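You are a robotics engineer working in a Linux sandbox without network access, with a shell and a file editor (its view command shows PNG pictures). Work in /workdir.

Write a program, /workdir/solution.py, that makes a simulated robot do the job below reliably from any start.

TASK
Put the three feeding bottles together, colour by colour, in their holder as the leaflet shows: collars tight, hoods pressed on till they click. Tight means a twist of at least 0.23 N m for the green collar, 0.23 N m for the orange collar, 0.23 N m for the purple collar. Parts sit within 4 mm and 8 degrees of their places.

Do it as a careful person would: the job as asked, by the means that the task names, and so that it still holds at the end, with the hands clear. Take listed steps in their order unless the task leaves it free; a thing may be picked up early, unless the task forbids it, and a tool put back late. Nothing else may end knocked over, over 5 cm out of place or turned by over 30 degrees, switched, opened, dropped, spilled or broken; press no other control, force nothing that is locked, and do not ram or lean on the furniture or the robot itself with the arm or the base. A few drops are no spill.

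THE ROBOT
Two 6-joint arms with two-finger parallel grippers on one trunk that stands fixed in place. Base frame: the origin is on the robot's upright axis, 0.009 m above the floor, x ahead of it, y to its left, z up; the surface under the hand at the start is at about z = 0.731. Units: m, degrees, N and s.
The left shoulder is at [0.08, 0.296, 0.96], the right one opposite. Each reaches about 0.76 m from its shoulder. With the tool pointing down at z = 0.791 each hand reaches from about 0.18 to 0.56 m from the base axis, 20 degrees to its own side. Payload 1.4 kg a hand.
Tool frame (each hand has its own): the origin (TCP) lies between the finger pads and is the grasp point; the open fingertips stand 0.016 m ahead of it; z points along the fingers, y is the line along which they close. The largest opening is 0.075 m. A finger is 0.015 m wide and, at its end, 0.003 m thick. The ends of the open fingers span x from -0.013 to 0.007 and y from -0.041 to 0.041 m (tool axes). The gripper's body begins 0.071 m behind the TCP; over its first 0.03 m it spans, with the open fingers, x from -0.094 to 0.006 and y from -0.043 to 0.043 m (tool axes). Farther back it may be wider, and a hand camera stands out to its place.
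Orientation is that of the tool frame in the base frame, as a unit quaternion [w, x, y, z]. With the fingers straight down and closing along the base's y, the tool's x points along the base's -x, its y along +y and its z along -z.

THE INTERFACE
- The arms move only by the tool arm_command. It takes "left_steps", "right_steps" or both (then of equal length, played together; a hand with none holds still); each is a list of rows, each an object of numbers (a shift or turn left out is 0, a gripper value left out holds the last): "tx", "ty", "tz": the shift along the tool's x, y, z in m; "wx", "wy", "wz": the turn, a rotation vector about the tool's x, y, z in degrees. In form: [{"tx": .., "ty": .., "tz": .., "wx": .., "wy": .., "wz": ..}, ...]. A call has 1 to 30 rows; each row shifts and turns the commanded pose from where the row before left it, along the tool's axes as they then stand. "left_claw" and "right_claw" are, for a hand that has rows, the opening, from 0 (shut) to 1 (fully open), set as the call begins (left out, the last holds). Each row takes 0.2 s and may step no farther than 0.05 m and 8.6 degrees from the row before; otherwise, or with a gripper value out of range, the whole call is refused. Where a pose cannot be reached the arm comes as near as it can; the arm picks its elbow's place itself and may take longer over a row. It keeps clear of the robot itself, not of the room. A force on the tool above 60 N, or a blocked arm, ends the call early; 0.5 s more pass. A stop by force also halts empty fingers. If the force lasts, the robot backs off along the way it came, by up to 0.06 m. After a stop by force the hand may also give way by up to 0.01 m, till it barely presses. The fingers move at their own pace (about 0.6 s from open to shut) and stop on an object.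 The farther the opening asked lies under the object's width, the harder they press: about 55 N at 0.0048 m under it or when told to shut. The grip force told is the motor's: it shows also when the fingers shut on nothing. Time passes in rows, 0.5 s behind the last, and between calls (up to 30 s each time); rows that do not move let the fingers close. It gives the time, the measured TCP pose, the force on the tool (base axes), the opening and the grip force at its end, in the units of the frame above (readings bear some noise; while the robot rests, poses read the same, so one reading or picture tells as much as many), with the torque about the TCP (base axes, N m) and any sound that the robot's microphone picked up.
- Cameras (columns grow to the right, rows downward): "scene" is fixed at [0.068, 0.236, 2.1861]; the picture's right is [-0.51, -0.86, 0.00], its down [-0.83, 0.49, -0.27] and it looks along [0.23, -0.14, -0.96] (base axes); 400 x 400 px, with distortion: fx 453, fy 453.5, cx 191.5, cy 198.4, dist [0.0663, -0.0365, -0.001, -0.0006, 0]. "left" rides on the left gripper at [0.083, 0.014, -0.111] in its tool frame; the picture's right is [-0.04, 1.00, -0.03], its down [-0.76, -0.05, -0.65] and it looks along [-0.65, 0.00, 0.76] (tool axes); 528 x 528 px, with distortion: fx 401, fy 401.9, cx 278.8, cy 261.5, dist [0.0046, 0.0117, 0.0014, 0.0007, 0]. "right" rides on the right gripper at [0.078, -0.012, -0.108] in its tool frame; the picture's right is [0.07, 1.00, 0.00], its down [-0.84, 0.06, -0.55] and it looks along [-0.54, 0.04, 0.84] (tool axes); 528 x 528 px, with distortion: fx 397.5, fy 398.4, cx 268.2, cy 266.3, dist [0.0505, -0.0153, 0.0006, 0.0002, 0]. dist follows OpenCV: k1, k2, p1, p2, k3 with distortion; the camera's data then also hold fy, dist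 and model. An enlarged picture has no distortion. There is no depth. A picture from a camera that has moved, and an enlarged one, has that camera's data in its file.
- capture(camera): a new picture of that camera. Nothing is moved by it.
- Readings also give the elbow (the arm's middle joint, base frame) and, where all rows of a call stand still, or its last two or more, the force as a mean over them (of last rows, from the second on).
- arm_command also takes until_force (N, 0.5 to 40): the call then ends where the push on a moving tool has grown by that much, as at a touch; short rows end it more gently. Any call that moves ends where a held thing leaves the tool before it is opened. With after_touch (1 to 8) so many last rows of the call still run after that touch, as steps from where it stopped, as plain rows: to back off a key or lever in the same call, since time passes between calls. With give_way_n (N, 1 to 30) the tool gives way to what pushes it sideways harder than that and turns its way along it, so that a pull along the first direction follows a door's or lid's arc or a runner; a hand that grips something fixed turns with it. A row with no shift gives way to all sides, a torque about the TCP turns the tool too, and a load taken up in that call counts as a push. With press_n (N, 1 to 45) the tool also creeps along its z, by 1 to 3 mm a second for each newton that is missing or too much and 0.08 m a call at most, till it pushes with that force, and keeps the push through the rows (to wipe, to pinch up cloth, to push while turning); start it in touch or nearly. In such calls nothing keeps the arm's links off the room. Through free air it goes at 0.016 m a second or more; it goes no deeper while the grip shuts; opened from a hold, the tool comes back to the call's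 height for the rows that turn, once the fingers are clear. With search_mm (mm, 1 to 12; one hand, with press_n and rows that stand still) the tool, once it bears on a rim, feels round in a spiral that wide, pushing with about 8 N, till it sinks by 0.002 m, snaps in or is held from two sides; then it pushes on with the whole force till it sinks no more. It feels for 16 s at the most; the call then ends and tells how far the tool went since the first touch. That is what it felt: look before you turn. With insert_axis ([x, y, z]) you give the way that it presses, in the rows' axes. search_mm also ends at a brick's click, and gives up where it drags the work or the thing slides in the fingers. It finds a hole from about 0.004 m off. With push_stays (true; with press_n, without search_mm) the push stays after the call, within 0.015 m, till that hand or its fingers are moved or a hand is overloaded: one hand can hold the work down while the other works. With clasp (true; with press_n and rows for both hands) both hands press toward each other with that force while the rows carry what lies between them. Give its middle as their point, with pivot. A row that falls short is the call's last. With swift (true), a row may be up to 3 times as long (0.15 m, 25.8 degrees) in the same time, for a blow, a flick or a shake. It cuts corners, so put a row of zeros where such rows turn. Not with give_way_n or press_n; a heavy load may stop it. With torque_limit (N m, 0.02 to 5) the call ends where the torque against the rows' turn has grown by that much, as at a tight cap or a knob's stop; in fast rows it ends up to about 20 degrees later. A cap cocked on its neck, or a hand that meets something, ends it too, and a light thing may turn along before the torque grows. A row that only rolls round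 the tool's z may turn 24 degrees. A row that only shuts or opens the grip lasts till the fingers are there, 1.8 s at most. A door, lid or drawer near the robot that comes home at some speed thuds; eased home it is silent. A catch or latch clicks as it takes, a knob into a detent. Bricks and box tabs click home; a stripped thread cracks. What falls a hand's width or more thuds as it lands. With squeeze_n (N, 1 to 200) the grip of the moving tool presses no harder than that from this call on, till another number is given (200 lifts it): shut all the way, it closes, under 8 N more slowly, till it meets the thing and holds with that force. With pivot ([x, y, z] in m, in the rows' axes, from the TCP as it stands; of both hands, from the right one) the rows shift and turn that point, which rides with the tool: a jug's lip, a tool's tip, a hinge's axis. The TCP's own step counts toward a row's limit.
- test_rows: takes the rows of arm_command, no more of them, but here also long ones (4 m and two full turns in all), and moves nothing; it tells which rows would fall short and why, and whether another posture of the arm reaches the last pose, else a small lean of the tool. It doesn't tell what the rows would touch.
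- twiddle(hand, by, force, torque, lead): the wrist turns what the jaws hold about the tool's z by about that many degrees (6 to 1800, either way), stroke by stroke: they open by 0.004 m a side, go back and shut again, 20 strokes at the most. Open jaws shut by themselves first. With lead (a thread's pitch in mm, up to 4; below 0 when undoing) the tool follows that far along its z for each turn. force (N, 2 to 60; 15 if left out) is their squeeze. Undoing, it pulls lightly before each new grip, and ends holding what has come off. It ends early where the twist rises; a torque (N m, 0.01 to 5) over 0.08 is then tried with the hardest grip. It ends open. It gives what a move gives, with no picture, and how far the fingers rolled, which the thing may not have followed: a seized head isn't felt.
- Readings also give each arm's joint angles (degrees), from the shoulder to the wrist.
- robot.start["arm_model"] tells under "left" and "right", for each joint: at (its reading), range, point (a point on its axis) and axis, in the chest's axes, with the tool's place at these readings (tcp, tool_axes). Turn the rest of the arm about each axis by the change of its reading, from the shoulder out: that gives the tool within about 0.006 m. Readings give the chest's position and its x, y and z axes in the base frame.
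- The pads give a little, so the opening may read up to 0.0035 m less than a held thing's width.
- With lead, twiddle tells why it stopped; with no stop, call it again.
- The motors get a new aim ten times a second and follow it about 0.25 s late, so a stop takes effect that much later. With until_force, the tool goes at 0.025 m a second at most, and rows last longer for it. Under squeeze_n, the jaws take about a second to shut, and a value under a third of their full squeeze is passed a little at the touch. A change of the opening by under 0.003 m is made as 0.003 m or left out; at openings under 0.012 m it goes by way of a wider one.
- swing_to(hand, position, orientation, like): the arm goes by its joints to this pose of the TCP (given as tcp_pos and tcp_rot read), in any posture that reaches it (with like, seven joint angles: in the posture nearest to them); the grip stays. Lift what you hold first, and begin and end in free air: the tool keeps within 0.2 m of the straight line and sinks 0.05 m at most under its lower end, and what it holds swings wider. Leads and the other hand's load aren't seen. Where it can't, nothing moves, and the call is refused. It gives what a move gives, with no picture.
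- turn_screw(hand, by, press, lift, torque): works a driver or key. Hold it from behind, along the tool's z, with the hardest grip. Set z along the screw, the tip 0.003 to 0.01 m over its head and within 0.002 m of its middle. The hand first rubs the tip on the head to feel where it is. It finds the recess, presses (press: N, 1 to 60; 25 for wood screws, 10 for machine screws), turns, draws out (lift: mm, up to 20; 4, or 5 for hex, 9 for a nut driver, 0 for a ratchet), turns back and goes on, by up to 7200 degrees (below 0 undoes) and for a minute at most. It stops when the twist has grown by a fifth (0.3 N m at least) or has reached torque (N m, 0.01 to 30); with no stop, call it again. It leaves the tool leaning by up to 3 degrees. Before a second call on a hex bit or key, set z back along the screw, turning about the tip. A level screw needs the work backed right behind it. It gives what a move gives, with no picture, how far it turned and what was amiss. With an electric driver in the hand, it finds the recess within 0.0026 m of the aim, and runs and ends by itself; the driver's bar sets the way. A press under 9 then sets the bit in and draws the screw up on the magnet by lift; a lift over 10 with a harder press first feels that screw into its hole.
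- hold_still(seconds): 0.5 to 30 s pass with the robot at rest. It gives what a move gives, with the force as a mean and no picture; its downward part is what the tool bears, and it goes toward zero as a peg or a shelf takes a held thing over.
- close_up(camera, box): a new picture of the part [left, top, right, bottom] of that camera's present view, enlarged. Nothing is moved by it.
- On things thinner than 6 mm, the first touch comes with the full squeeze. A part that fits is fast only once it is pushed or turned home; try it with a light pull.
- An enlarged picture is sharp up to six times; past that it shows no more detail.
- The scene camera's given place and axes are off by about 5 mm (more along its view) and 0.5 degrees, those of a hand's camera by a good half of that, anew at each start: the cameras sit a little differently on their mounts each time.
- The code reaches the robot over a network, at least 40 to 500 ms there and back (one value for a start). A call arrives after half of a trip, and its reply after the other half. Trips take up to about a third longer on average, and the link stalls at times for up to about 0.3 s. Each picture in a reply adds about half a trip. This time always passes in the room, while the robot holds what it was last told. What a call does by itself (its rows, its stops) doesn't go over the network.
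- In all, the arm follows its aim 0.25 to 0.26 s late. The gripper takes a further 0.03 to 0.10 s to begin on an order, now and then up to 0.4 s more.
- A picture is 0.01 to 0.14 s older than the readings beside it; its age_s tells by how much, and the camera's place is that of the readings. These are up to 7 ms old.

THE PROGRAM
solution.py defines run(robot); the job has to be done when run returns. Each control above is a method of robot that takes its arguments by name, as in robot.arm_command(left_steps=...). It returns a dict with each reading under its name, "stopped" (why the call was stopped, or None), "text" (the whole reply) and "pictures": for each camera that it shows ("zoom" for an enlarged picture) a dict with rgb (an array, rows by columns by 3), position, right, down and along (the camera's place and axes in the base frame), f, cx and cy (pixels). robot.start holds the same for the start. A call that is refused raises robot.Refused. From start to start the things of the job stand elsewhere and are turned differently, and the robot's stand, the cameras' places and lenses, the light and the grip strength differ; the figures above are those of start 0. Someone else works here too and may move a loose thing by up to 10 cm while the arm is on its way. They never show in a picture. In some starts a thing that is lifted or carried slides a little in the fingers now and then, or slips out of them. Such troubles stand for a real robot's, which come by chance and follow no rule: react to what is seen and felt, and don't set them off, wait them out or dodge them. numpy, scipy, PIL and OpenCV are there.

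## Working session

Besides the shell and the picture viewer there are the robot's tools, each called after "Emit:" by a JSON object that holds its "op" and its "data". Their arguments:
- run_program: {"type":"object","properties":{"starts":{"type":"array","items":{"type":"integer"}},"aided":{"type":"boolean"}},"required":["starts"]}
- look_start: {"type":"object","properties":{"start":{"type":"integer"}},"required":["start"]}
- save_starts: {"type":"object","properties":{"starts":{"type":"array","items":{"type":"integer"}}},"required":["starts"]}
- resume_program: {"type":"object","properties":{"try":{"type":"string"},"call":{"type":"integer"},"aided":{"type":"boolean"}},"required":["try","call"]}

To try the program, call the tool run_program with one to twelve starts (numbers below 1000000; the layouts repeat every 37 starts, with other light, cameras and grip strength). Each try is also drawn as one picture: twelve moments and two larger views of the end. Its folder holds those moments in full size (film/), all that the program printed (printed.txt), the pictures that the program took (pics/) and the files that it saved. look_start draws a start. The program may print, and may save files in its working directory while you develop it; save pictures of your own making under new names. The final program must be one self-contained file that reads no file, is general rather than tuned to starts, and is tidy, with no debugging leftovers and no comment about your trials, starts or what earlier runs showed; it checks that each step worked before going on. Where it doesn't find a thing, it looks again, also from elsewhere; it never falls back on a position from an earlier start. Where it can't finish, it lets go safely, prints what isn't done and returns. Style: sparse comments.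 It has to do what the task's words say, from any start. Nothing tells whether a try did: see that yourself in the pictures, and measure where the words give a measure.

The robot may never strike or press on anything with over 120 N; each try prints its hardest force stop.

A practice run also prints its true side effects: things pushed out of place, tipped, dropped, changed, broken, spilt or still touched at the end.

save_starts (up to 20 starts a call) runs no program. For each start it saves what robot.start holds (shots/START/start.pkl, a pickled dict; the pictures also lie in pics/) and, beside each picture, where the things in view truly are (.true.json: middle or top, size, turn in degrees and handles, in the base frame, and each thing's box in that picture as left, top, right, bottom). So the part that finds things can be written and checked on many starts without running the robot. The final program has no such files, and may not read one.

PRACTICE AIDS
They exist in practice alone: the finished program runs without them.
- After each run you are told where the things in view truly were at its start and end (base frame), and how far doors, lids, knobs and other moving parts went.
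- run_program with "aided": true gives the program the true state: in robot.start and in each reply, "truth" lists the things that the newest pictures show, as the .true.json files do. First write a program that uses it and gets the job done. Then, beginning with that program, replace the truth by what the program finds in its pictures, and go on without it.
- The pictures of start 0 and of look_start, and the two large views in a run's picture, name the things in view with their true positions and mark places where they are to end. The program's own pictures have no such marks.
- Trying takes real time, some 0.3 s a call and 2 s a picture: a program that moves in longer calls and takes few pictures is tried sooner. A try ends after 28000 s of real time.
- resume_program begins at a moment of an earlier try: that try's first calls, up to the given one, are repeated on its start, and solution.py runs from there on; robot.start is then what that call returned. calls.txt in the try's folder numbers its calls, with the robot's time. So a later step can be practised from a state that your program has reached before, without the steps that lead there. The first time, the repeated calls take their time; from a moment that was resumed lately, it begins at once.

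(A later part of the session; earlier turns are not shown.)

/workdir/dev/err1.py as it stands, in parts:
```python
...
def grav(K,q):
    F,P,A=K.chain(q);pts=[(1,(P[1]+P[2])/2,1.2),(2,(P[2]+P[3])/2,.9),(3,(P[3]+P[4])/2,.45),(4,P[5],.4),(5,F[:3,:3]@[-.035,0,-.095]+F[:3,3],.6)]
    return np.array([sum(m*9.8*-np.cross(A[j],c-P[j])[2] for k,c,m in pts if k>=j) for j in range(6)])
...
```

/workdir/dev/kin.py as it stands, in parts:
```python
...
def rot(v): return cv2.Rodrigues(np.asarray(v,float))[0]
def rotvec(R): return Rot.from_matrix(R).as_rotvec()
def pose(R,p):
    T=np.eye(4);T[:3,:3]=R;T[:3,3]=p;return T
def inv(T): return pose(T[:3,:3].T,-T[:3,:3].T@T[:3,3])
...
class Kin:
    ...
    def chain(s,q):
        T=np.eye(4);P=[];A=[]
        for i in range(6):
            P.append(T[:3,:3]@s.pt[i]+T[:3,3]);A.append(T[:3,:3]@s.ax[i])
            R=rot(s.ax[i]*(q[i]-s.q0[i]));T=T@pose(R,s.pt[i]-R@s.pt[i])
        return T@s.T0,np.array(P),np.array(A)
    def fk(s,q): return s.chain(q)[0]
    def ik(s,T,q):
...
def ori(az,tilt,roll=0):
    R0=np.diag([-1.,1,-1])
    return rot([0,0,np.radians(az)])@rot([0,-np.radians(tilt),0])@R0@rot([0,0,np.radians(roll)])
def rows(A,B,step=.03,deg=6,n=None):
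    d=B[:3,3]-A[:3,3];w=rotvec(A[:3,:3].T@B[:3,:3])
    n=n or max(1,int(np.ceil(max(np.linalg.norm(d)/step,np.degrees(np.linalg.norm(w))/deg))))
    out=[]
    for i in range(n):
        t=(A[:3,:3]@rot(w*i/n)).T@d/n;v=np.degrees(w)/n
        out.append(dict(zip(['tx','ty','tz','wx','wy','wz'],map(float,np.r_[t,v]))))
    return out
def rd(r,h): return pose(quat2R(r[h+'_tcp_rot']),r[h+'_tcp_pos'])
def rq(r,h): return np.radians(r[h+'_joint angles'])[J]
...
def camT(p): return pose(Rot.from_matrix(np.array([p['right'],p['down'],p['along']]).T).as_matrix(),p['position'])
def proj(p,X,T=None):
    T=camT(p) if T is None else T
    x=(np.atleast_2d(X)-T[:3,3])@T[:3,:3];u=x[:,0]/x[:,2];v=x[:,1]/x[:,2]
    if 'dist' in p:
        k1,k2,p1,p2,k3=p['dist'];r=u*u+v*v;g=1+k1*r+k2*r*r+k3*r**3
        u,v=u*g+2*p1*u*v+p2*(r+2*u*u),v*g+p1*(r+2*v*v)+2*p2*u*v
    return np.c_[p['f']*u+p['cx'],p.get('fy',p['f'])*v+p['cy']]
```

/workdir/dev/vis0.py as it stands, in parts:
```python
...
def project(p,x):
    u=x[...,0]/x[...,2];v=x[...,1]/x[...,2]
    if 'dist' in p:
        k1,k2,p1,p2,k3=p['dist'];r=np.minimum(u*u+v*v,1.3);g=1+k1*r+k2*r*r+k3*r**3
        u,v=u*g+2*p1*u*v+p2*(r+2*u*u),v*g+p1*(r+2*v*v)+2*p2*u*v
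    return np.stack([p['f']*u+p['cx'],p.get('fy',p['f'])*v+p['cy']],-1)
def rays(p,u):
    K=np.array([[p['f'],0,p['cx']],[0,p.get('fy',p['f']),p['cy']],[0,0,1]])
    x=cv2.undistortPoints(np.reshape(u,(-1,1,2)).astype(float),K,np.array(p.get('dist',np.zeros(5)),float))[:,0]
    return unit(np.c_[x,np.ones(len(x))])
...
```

```bash
cd /workdir; cat > dev/err3.py <<'E'
exec(open('dev/err1.py').read().split('for st in')[0])
e=1e-6
for st in (7,12,3):
  for h in ('left','right'):
    if (st,h)==(12,'right'):continue
    V=[v for v in views if v['run']['st']==st and v['h']==h];K=Kin(V[0]['run']['start'],h)
    X=inv(rd(V[0]['run']['start'],h))@camT(V[0]['run']['start']['pictures'][h]);qp=K.q0
    for v in V:
        v['q']=K.ik(v['T0']@inv(X),rq(v['r'],h))[0];v['g']=grav(K,v['q']);v['dir']=np.tanh((v['q']-qp)/.02);qp=v['q']
        C=np.linalg.inv(v['H'])*4;B=np.zeros((6,6));B[:3,:3]=np.eye(3)*.0003**2;B[3:,3:]=np.eye(3)*.001**2
        v['W']=np.linalg.cholesky(np.linalg.inv(C+B)).T
    V=[v for v in V if np.mean(v['good'])>.6 and len(v['good'])>=3]
    for name,tl,bs in [('tool',1,e),('base',e,1),('both',1,1)]:
        sig=np.r_[[.05]*6,[.003]*3,[.006]*3,[.005]*6,[.003]*6,[.01*tl]*3,[.05*tl]*3,[.02*bs]*3,[.02*bs]*3]
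        def err(x,v):
            T=pose(rot(x[33:36]),x[30:33]+K.pt[1])@pose(np.eye(3),-K.pt[1])@K.fk(v['q']+x[:6]+x[12:18]*v['g']+x[18:24]*v['dir'])@pose(rot(x[27:30]),x[24:27])@X@pose(rot(x[9:12]),x[6:9]);D=inv(T)@v['T']
            return np.r_[D[:3,3],rotvec(D[:3,:3])]
        o=least_squares(lambda x:np.r_[np.concatenate([v['W']@err(x,v) for v in V]),x/sig],np.zeros(36),x_scale=sig,loss='soft_l1')
        E=np.array([err(o.x,v) for v in V]);at=E[:,:3]+np.cross(E[:,3:],[0,-.05,.27])
        print(st,h,len(V),name,'cost %.0f'%o.cost,'mm',at.std(0)*1000,'deg',np.degrees(E[:,3:].std(0)),*(['\n     off',np.degrees(o.x[:6]),'dir',np.degrees(o.x[18:24]),'k',np.degrees(o.x[13:18]),'\n     tool',o.x[24:27]*1000,np.degrees(o.x[27:30]),'base',o.x[30:33]*1000,np.degrees(o.x[33:])] if name=='both' else []))
E
python3 dev/err3.py 2>/dev/null
```

```text
7 left 15 tool cost 89 mm [1.18 0.84 0.58] deg [0.23 0.14 0.24]
7 left 15 base cost 15 mm [0.27 0.28 0.28] deg [0.1  0.07 0.04]
7 left 15 both cost 13 mm [0.26 0.28 0.28] deg [0.1  0.07 0.04] 
     off [ 0.25  0.41 -1.64  0.84  1.22 -0.84] dir [-0.17 -0.1  -0.03 -0.01 -0.09 -0.09] k [0.05 0.27 0.28 0.33 0.01] 
     tool [ 0.24  2.4  -5.01] [0.3  0.17 0.68] base [ 1.29 -2.65 -5.  ] [ 0.02 -1.19 -0.04]
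7 right 18 tool cost 150 mm [1.61 1.01 1.42] deg [0.32 0.34 0.35]
7 right 18 base cost 28 mm [0.46 0.43 0.4 ] deg [0.14 0.14 0.09]
7 right 18 both cost 27 mm [0.45 0.43 0.4 ] deg [0.14 0.14 0.09] 
     off [ 0.27  0.27 -0.52 -1.84  1.61  1.64] dir [-0.16 -0.05 -0.04 -0.09 -0.13 -0.06] k [0.04 0.08 0.49 0.63 0.02] 
     tool [-1.24  1.03  3.78] [-0.15  0.29  1.55] base [-9.34  0.32 -0.76] [ 0.12 -1.09  0.04]
12 left 20 tool cost 298 mm [3.54 1.61 2.51] deg [0.4  0.3  0.28]
12 left 20 base cost 33 mm [0.56 0.42 0.38] deg [0.07 0.09 0.07]
12 left 20 both cost 33 mm [0.56 0.42 0.38] deg [0.07 0.09 0.07] 
     off [-0.57 -0.73 -0.2  -3.97 -1.43  0.12] dir [-0.17 -0.01 -0.03 -0.09 -0.15 -0.07] k [0.07 0.02 0.4  0.39 0.01] 
     tool [-0.24  1.16 -3.13] [-0.03  0.14 -0.19] base [-17.11   0.3   -0.78] [-0.09 -0.31  0.1 ]
3 left 21 tool cost 95 mm [0.68 0.32 0.76] deg [0.28 0.11 0.2 ]
3 left 21 base cost 21 mm [0.38 0.25 0.23] deg [0.07 0.06 0.05]
3 left 21 both cost 20 mm [0.38 0.24 0.23] deg [0.07 0.06 0.05] 
     off [ 0.22  0.33 -0.03 -1.14  0.83  0.62] dir [-0.17 -0.05 -0.03 -0.08 -0.11 -0.07] k [ 0.05 -0.01  0.25  0.76  0.  ] 
     tool [ 1.6  -0.95 -3.41] [-0.37 -0.06 -0.55] base [-4.98  0.22 -1.96] [-0.1  -1.01 -0.04]
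3 right 21 tool cost 250 mm [3.34 1.74 1.41] deg [0.42 0.18 0.26]
3 right 21 base cost 23 mm [0.22 0.36 0.37] deg [0.14 0.07 0.07]
3 right 21 both cost 23 mm [0.22 0.36 0.36] deg [0.13 0.07 0.07] 
     off [ 0.2  -0.17 -0.23  3.05  0.85 -0.78] dir [-0.19 -0.12 -0.02 -0.05 -0.09 -0.08] k [ 0.08 -0.02  0.44  0.62  0.02] 
     tool [0.63 0.48 1.1 ] [ 0.06 -0.01 -0.81] base [11.07  1.88 -7.15] [-0.11 -0.74  0.04]
```

```bash
cd /workdir; rm runs/007_start*/film/*; cat > dev/e4.py <<'E'
def run(robot):
    h='left';K=Kin(robot.start,h);r=robot.start;C=rd(r,h);log=[];sc=r['pictures']['scene']
    def mv(B,**k):
        nonlocal C,r
        r=robot.arm_command(left_steps=rows(C,B,deg=8)+[{}]*3,**k);C=B
    def snap(tag):
        c=proj(sc,C[:3,3]-C[:3,2]*.085-C[:3,0]*.0)[0];w=95
        z=robot.close_up(camera='scene',box=[max(0,c[0]-w),max(0,c[1]-w),min(400,c[0]+w),c[1]+w]);log.append((tag,r,z['pictures']['zoom']))
    p=[.36,.2,.93]
    for az,cl in [(32,1),(-58,1),(-58,0)]:
        mv(pose(ori(az,0),p),left_claw=cl);snap((az,cl))
    log.append(('own0',r,robot.capture(camera='left')['pictures']['left']))
    mv(pose(ori(0,0),p),left_claw=.5)
    log.append(('own5',r,robot.capture(camera='left')['pictures']['left']))
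    print(r['text'])
    rng=np.random.default_rng(0);qc,e=K.ik(C,rq(r,h));D=[]
    for i in range(24):
        q=qc+np.radians(rng.uniform(-2.5,2.5,6));mv(K.fk(q));D.append((q,r))
    r=robot.swing_to(hand='left',position=[.3,.3,.98],orientation=[0,0,1,0]);print(r['text'])
    pickle.dump((robot.start,log,D),open('log.pkl','wb'))
E
cat dev/kin.py dev/e4.py > solution.py
python3 - <<'E'
import sys;sys.path.insert(0,'/workdir/dev')
from kin import *
for h in ('left','right'):
  V=[]
  for s in range(37):
    d=pickle.load(open(f'/workdir/shots/{s}/start.pkl','rb'));d2=dict(d);d2['chest axes']=np.eye(3);d2['chest position']=[0,0,0]
    K=Kin(d2,h);F,P,A=K.chain(np.radians([0,0,90,90,90,0]));V.append(np.r_[np.c_[P,A],np.c_[F[:3,:3].T,np.tile(F[:3,3],(3,1))],np.c_[d['chest axes'],np.tile(d['chest position'],(3,1))],[d[h+'_tcp_pos']+list(np.degrees(K.q0[[0,4,5]]))]])
  print(np.c_[np.mean(V,0),np.std(V,0)].round(5))
E
```

```text
[[ 0.06    0.3    -0.0409  0.      0.     -1.      0.      0.      0.      0.      0.      0.    ]
 [ 0.08    0.3     0.      0.      1.      0.      0.      0.      0.      0.      0.      0.    ]
 [ 0.08    0.3     0.264   0.      1.      0.      0.      0.      0.      0.      0.      0.    ]
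 [ 0.325   0.3     0.324   0.      1.      0.      0.      0.      0.      0.      0.      0.    ]
 [ 0.3645  0.3     0.25    1.     -0.      0.      0.      0.      0.      0.      0.0001  0.0001]
 [ 0.325   0.3     0.2147  0.     -0.      1.      0.      0.      0.      0.0001  0.0001  0.    ]
 [-1.      0.      0.      0.281   0.3     0.0837  0.      0.0001  0.0001  0.      0.      0.    ]
 [ 0.      1.      0.      0.281   0.3     0.0837  0.0001  0.      0.0001  0.      0.      0.    ]
 [-0.      0.     -1.      0.281   0.3     0.0837  0.0001  0.0001  0.      0.      0.      0.    ]
 [ 1.     -0.      0.      0.     -0.      0.96    0.      0.0002  0.      0.0001  0.0001  0.0001]
 [ 0.      1.      0.      0.     -0.      0.96    0.0002  0.      0.      0.0001  0.0001  0.0001]
 [ 0.      0.      1.      0.     -0.      0.96    0.      0.      0.      0.0001  0.0001  0.0001]
 [ 0.2908  0.2695  1.0048  5.5208 90.2946  5.4008  0.0218  0.1303  0.007  25.1154  0.5696 24.5785]]
[[ 0.06   -0.3    -0.0409  0.      0.      1.      0.      0.      0.      0.      0.      0.    ]
 [ 0.08   -0.3     0.      0.      1.      0.      0.      0.      0.      0.0001  0.      0.    ]
 [ 0.08   -0.3     0.264   0.      1.      0.      0.      0.      0.      0.0001  0.      0.    ]
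 [ 0.325  -0.3     0.324   0.      1.      0.      0.      0.      0.      0.0001  0.      0.    ]
 [ 0.3645 -0.3     0.25   -1.      0.     -0.      0.      0.      0.      0.      0.0001  0.0001]
 [ 0.325  -0.3     0.2147  0.      0.     -1.      0.      0.      0.      0.0001  0.0001  0.    ]
 [-1.     -0.     -0.      0.281  -0.3     0.0837  0.      0.0001  0.0001  0.      0.      0.    ]
 [-0.      1.      0.      0.281  -0.3     0.0837  0.0001  0.      0.0001  0.      0.      0.    ]
 [ 0.      0.     -1.      0.281  -0.3     0.0837  0.0001  0.0001  0.      0.      0.      0.    ]
 [ 1.     -0.      0.      0.     -0.      0.96    0.      0.0002  0.      0.0001  0.0001  0.0001]
 [ 0.      1.      0.      0.     -0.      0.96    0.0002  0.      0.      0.0001  0.0001  0.0001]
 [ 0.      0.      1.      0.     -0.      0.96    0.      0.      0.      0.0001  0.0001  0.0001]
 [ 0.3001 -0.2955  0.988   0.0749 90.0541 -0.1051  0.0447  0.1328  0.0424 26.0246  0.6454 25.403 ]]
```

Emit:
{"op": "run_program", "data": {"starts": [12]}}

```text
start 12: the program ran to its end; ended at 56 s after 34 calls; force stops 0; side effects: none; picture: runs/008_start12/film.png
truly, at the start (base frame, m): bottle holder middle [0.424, 0.044, 0.758], turned -78.0 degrees; green feeding bottle middle [0.379, 0.325, 0.799], turned -20.0 degrees; silicone nipple middle [0.251, 0.362, 0.768], turned -174.0 degrees; orange feeding bottle middle [0.425, 0.27, 0.799], turned -177.0 degrees; silicone nipple middle [0.277, 0.304, 0.768], turned -50.0 degrees; purple feeding bottle middle [0.411, 0.402, 0.799], turned 100.0 degrees; silicone nipple middle [0.293, 0.244, 0.768], turned 34.0 degrees; green collar middle [0.372, -0.281, 0.756], turned 0.0 degrees; green hood middle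 [0.513, -0.268, 0.77], turned -101.0 degrees; orange collar middle [0.413, -0.357, 0.756], turned -156.0 degrees; orange hood middle [0.484, -0.21, 0.77], turned 122.0 degrees; purple collar middle [0.391, -0.19, 0.756], turned 71.0 degrees; purple hood middle [0.525, -0.347, 0.77], turned 175.0 degrees; bottle tray middle [0.343, 0.328, 0.748], turned -81.0 degrees; collar tray middle [0.451, -0.28, 0.748], turned -85.0 degrees
truly, at the end (base frame, m): bottle holder middle [0.424, 0.044, 0.758], turned -78.0 degrees; green feeding bottle middle [0.379, 0.325, 0.799], turned -20.0 degrees; silicone nipple middle [0.251, 0.362, 0.768], turned -174.0 degrees; orange feeding bottle middle [0.425, 0.27, 0.799], turned -177.0 degrees; silicone nipple middle [0.277, 0.304, 0.768], turned -50.0 degrees; purple feeding bottle middle [0.411, 0.402, 0.799], turned 100.0 degrees; silicone nipple middle [0.293, 0.244, 0.768], turned 34.0 degrees; green collar middle [0.372, -0.281, 0.756], turned 0.0 degrees; green hood middle [0.513, -0.268, 0.77], turned -101.0 degrees; orange collar middle [0.413, -0.357, 0.756], turned -156.0 degrees; orange hood middle [0.484, -0.21, 0.77], turned 122.0 degrees; purple collar middle [0.391, -0.19, 0.756], turned 71.0 degrees; purple hood middle [0.525, -0.347, 0.77], turned 175.0 degrees; bottle tray middle [0.343, 0.328, 0.748], turned -81.0 degrees; collar tray middle [0.451, -0.28, 0.748], turned -85.0 degrees
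clock: 13.3
left_tcp_pos: [0.3582, 0.2002, 0.9305]
left_tcp_rot: [0.001, 0.01, 1.0, 0.006]
left_force: [-0.9, -0.1, 0.1]
left_mean force: [-1.29, 0.05, -0.21]
left_moment: [0.04, -0.02, 0.0]
left_gripper_width: 0.0381
left_finger_force: 0.0
left_joint angles: [16.7, 19.4, 0.0, 93.1, 67.6, 90.7, 15.5]
left_elbow: [0.1631, 0.269, 1.2091]
right_tcp_pos: [0.2549, -0.4698, 1.0292]
right_tcp_rot: [0.004, 0.007, 1.0, -0.01]
right_force: [0.6, -0.6, -0.1]
right_mean force: [0.18, -0.03, -0.01]
right_moment: [-0.02, 0.0, 0.01]
right_gripper_width: 0.075
right_finger_force: 0.0
right_joint angles: [-35.1, 4.6, 0.0, 88.5, 85.8, 90.7, -34.3]
right_elbow: [0.0941, -0.3239, 1.2229]
left joints allow a turn about the tool's z of: [140.0, -100.0]
chest position: [-0.0, -0.0002, 0.96]
chest axes: [[1.0, 0.0, 0.0], [0.0, 1.0, 0.0], [0.0, 0.0, 1.0]]
clock: 55.6
left_tcp_pos: [0.3108, 0.2998, 0.9844]
left_tcp_rot: [0.022, -0.019, 1.0, 0.007]
left_force: [0.8, 0.4, 0.9]
left_moment: [0.04, -0.06, 0.0]
left_gripper_width: 0.0381
left_finger_force: 0.0
left_joint angles: [0.2, 2.6, 0.0, 100.6, 74.4, 90.8, 2.3]
left_elbow: [0.0919, 0.3, 1.2239]
right_tcp_pos: [0.2549, -0.4698, 1.0292]
right_tcp_rot: [0.004, 0.007, 1.0, -0.01]
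right_force: [-0.2, -0.3, 0.2]
right_moment: [0.02, 0.01, 0.02]
right_gripper_width: 0.075
right_finger_force: 0.0
right_joint angles: [-35.1, 4.6, 0.0, 88.5, 85.8, 90.7, -34.3]
right_elbow: [0.0941, -0.3239, 1.2229]
chest position: [-0.0001, -0.0002, 0.96]
chest axes: [[1.0, 0.0001, 0.0001], [-0.0001, 1.0, 0.0], [-0.0001, 0.0, 1.0]]
```

```bash
cd /workdir; cat > dev/t4.py <<'E'
import sys,glob;sys.path.insert(0,'dev')
from vis0 import *
from PIL import Image
st,log,D=pickle.load(open(sorted(glob.glob('runs/*_start12/log.pkl'))[-1],'rb'));K=Kin(st,'left')
ims=[]
for tag,r,p in log:
    im=np.uint8(255*(p['rgb']/255.)**.55);k=560/len(im);im=cv2.resize(im,None,fx=k,fy=k,interpolation=cv2.INTER_CUBIC);T=rd(r,'left')
    if isinstance(tag,tuple):
      for a in np.arange(-.1,.101,.02):
        for z in np.arange(-.2,.021,.02):
            u=proj(p,T[:3,3]+T[:3,0 if tag[0]==32 else 1]*a+T[:3,2]*z)[0]*k
            cv2.circle(im,tuple(np.int32(u)),1,(255,0,0) if abs(a)<1e-6 or abs(z)<1e-6 else (0,255,255),-1)
    ims.append(cv2.resize(im,(560,560)))
Image.fromarray(np.vstack([np.hstack(ims[:2]),np.hstack([ims[2],ims[4]])])).save('tmp/a.png')
dq=[];tau=[]
for q,r in D:
    qm=K.ik(rd(r,'left'),rq(r,'left'))[0];F,P,A=K.chain(qm);Jm=np.vstack([np.cross(A,F[:3,3]-P).T,A.T])
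    dq.append(qm-q);tau.append(Jm.T@np.r_[r['left_force'],r['left_moment']])
dq=np.array(dq);tau=np.array(tau)
for j in range(6):
    c=np.polyfit(dq[:,j],tau[:,j],1);print(j,c,(np.polyval(c,dq[:,j])-tau[:,j]).std(),np.sort(np.degrees(dq[:,j])).round(1))
E
python3 dev/t4.py
```

```text
0 [8.3069 0.0153] 0.16003294934272216 [-0.8 -0.7 -0.7 -0.6 -0.5 -0.5 -0.3 -0.3 -0.3 -0.3 -0.2 -0.1 -0.   0.   0.   0.1  0.1  0.1  0.2  0.3  0.3  0.3  0.4  0.5]
1 [ 5.2605 -0.0492] 0.2425507623194105 [-0.9 -0.9 -0.8 -0.8 -0.8 -0.8 -0.7 -0.7 -0.5 -0.4 -0.3 -0.3  0.3  0.3  0.5  0.8  1.2  1.3  1.3  1.3  1.3  1.4  1.5  1.6]
2 [19.9235  0.0061] 0.32315140535791503 [-1.3 -1.2 -1.2 -1.1 -0.9 -0.9 -0.9 -0.7 -0.6 -0.6 -0.6 -0.5 -0.4 -0.4  0.1  0.5  0.8  0.9  0.9  1.   1.   1.2  1.2  1.2]
3 [ 6.1498 -0.0084] 0.33453212091394335 [-0.8 -0.8 -0.7 -0.7 -0.6 -0.3 -0.3 -0.3 -0.2 -0.2 -0.1  0.1  0.3  0.4  0.4  0.4  0.4  0.5  0.7  0.8  0.9  1.   1.1  1.1]
4 [ 1.0851 -0.0138] 0.0824121872592726 [-1.  -0.8 -0.8 -0.8 -0.7 -0.7 -0.7 -0.6 -0.6 -0.6 -0.5 -0.2 -0.2 -0.1 -0.   0.4  0.6  0.6  0.8  0.8  0.9  1.   1.   1.1]
5 [2.7296 0.0025] 0.023110603412850355 [-0.8 -0.7 -0.7 -0.7 -0.7 -0.6 -0.6 -0.5 -0.5 -0.5 -0.4 -0.4 -0.4  0.3  0.3  0.4  0.4  0.5  0.6  0.6  0.7  0.7  0.7  0.9]
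```

View /workdir/tmp/a.png

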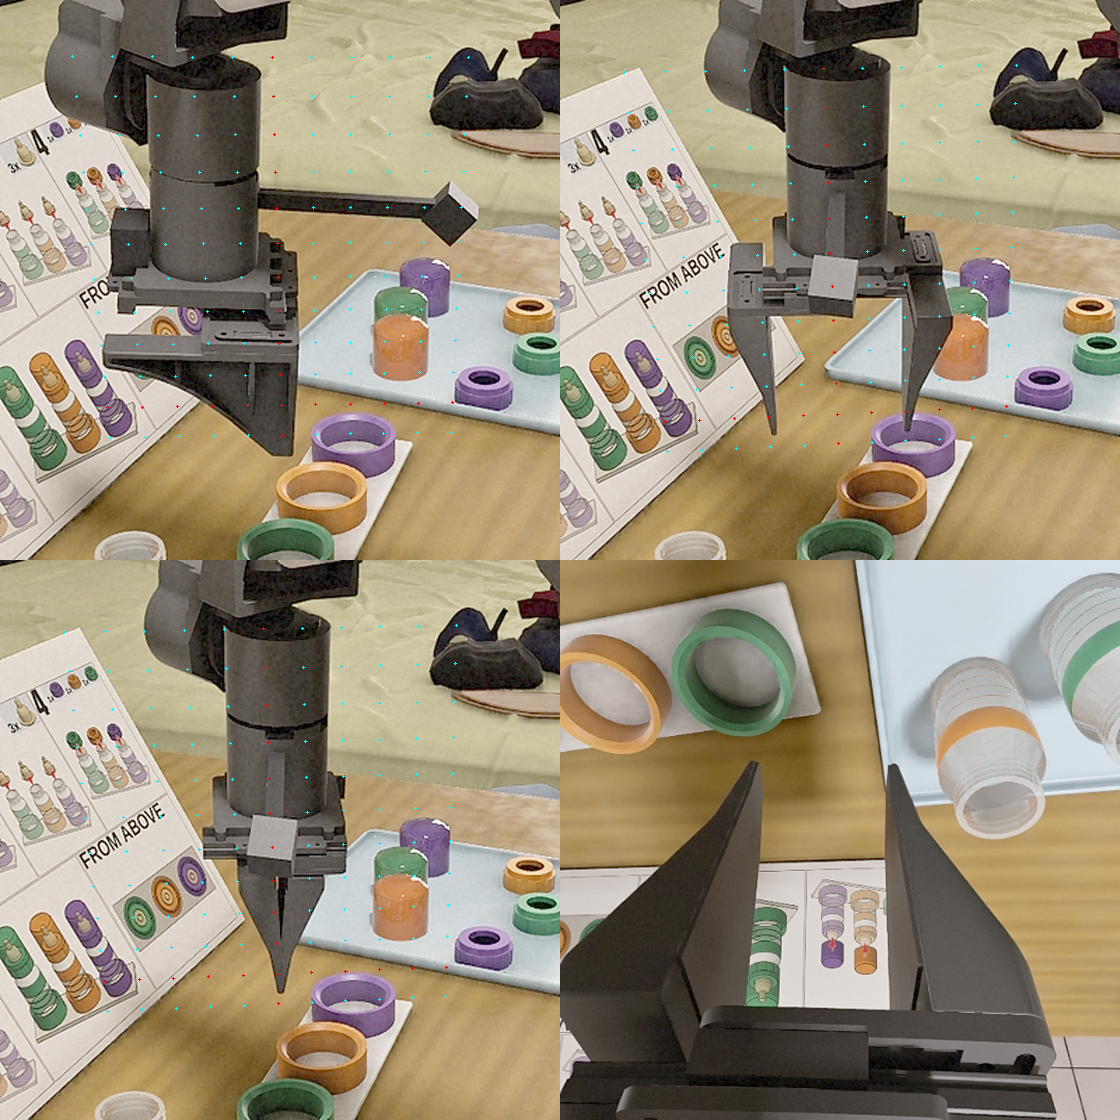

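```bash
cd /workdir; cat > dev/t5.py <<'E'
import sys,glob,json;sys.path.insert(0,'dev')
from vis0 import *
def tip(p,X,y):
    u=project(p,(inv(X)@[.007,y,.016,1])[:3]);a,b=np.round(u).astype(int);R=26
    g=np.log(cv2.GaussianBlur(np.float32(p['rgb']),(0,0),.7).max(2)+15)
    s=np.sign(y);pts=np.array([[.007,y-s*.0012,.016],[.007,y+s*.0012,.016],[.007,y+s*.004,.002],[-.005,y+s*.003,.002],[-.005,y-s*.0012,.016]])
    P=project(p,(pts-X[:3,3])@X[:3,:3])-u+[14,9]
    m=cv2.resize(cv2.fillConvexPoly(np.ones((8*24,8*29),np.float32),cv2.convexHull(np.int32((P+.5)*8)),0),(29,24),interpolation=cv2.INTER_AREA)
    S=cv2.matchTemplate(g[b-9-R:b+15+R,a-14-R:a+15+R],cv2.GaussianBlur(m,(0,0),1),cv2.TM_CCOEFF_NORMED)
    _,v,_,l=cv2.minMaxLoc(cv2.resize(S,None,fx=5,fy=5,interpolation=cv2.INTER_CUBIC))
    return np.array([a,b])-R+(np.array(l)-2)/5,v
M=[]
for s in range(37):
    d=pickle.load(open(f'shots/{s}/start.pkl','rb'))
    for h in ('left','right'):
        p=d['pictures'][h];X=inv(rd(d,h))@camT(p);y=.0375+.0012
        (a,va),(b,vb)=tip(p,X,y),tip(p,X,-y);r=rays(p,[a,b])@X[:3,:3].T
        k=np.linalg.lstsq(np.c_[r[0],-r[1]],[0,2*y,0],rcond=None)[0]
        M.append(np.r_[(X[:3,3]+(k@r)/2)*1000,min(va,vb),X[:3,3]*1000,np.degrees(np.arctan2(-X[0,2],X[2,2])),np.degrees(X[1,2]),p['f']])
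    T={x['name']:x for x in json.load(open(f'shots/{s}/pics/000_scene.true.json'))['things']+json.load(open(f'shots/{s}/pics/000_left.true.json'))['things']+json.load(open(f'shots/{s}/pics/000_right.true.json'))['things']}
    if 'bottle set leaflet' in T:
        l=T['bottle set leaflet'];H=T['bottle holder'];R=rot([0,0,np.radians(l['yaw']+90)]);f=lambda n:((np.array(T[n]['centre'])-l['centre'])@R)[:2].round(3)
        print(s,l['centre'],l['yaw'],l['size'],H['yaw']-l['yaw'],f('bottle holder'),f('bottle tray'),f('collar tray'))
M=np.array(M);ok=M[:,3]>.8;print(ok.mean(),np.sort(M[:,3])[:12].round(2));M=M[ok]
print(M.mean(0).round(2),M.std(0).round(2),M.min(0).round(1),M.max(0).round(1),sep='\n')
def hit(s,u,z):
    p=pickle.load(open(f'shots/{s}/start.pkl','rb'))['pictures']['scene'];T=camT(p);r=rays(p,u)@T[:3,:3].T
    return (T[:3,3]+r*((z-T[2,3])/r[:,2:])).round(3)[:,:2].tolist()
print(hit(2,[(77,315),(352,252),(365,335)],.893),hit(10,[(26,278),(345,275)],.893),hit(12,[(211,380),(290,222)],.893))
E
python3 dev/t5.py
```

```text
5 [0.671, -0.217, 0.869] -105.0 [0.42, 0.193, 0.265] 2.0 [-0.273 -0.001] [-0.314  0.297] [-0.297 -0.297]
13 [0.694, 0.151, 0.882] -85.0 [0.42, 0.193, 0.265] -1.0 [-0.263  0.013] [-0.302  0.301] [-0.309 -0.293]
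14 [0.684, 0.181, 0.872] -79.0 [0.42, 0.193, 0.265] 7.0 [-0.249 -0.02 ] [-0.283  0.305] [-0.269 -0.313]
23 [0.675, -0.134, 0.881] -98.0 [0.42, 0.193, 0.265] -33.0 [-0.271  0.022] [-0.278  0.309] [-0.329 -0.305]
28 [0.674, 0.246, 0.871] -78.0 [0.42, 0.193, 0.265] 7.0 [-0.293 -0.022] [-0.323  0.284] [-0.323 -0.332]
30 [0.699, -0.138, 0.867] -94.0 [0.42, 0.193, 0.265] 5.0 [-0.258 -0.012] [-0.306  0.294] [-0.293 -0.327]
32 [0.719, 0.212, 0.873] -79.0 [0.42, 0.193, 0.265] 7.0 [-0.241 -0.005] [-0.31  0.28] [-0.273 -0.331]
36 [0.691, 0.114, 0.874] -78.0 [0.42, 0.193, 0.265] -14.0 [-0.282 -0.038] [-0.303  0.276] [-0.308 -0.342]
0.7972972972972973 [0.62 0.63 0.65 0.7  0.72 0.73 0.74 0.75 0.76 0.76 0.77 0.78]
[   6.82    0.29   13.66    0.91   82.9     0.55 -109.07   38.05    0.05  425.08]
[ 2.65  2.    3.22  0.05  3.37  8.54  2.12  2.86  3.91 31.87]
[   1.1   -6.3    7.8    0.8   75.3  -12.8 -112.9   32.5   -6.9  367.3]
[  13.4    3.6   25.     1.    88.6   14.6 -104.8   42.6    7.4  484.4]
[[0.169, 0.42], [0.166, -0.457], [-0.073, -0.415]] [[0.139, 0.53], [0.091, -0.443]] [[0.145, 0.476], [0.167, 0.126]]
```

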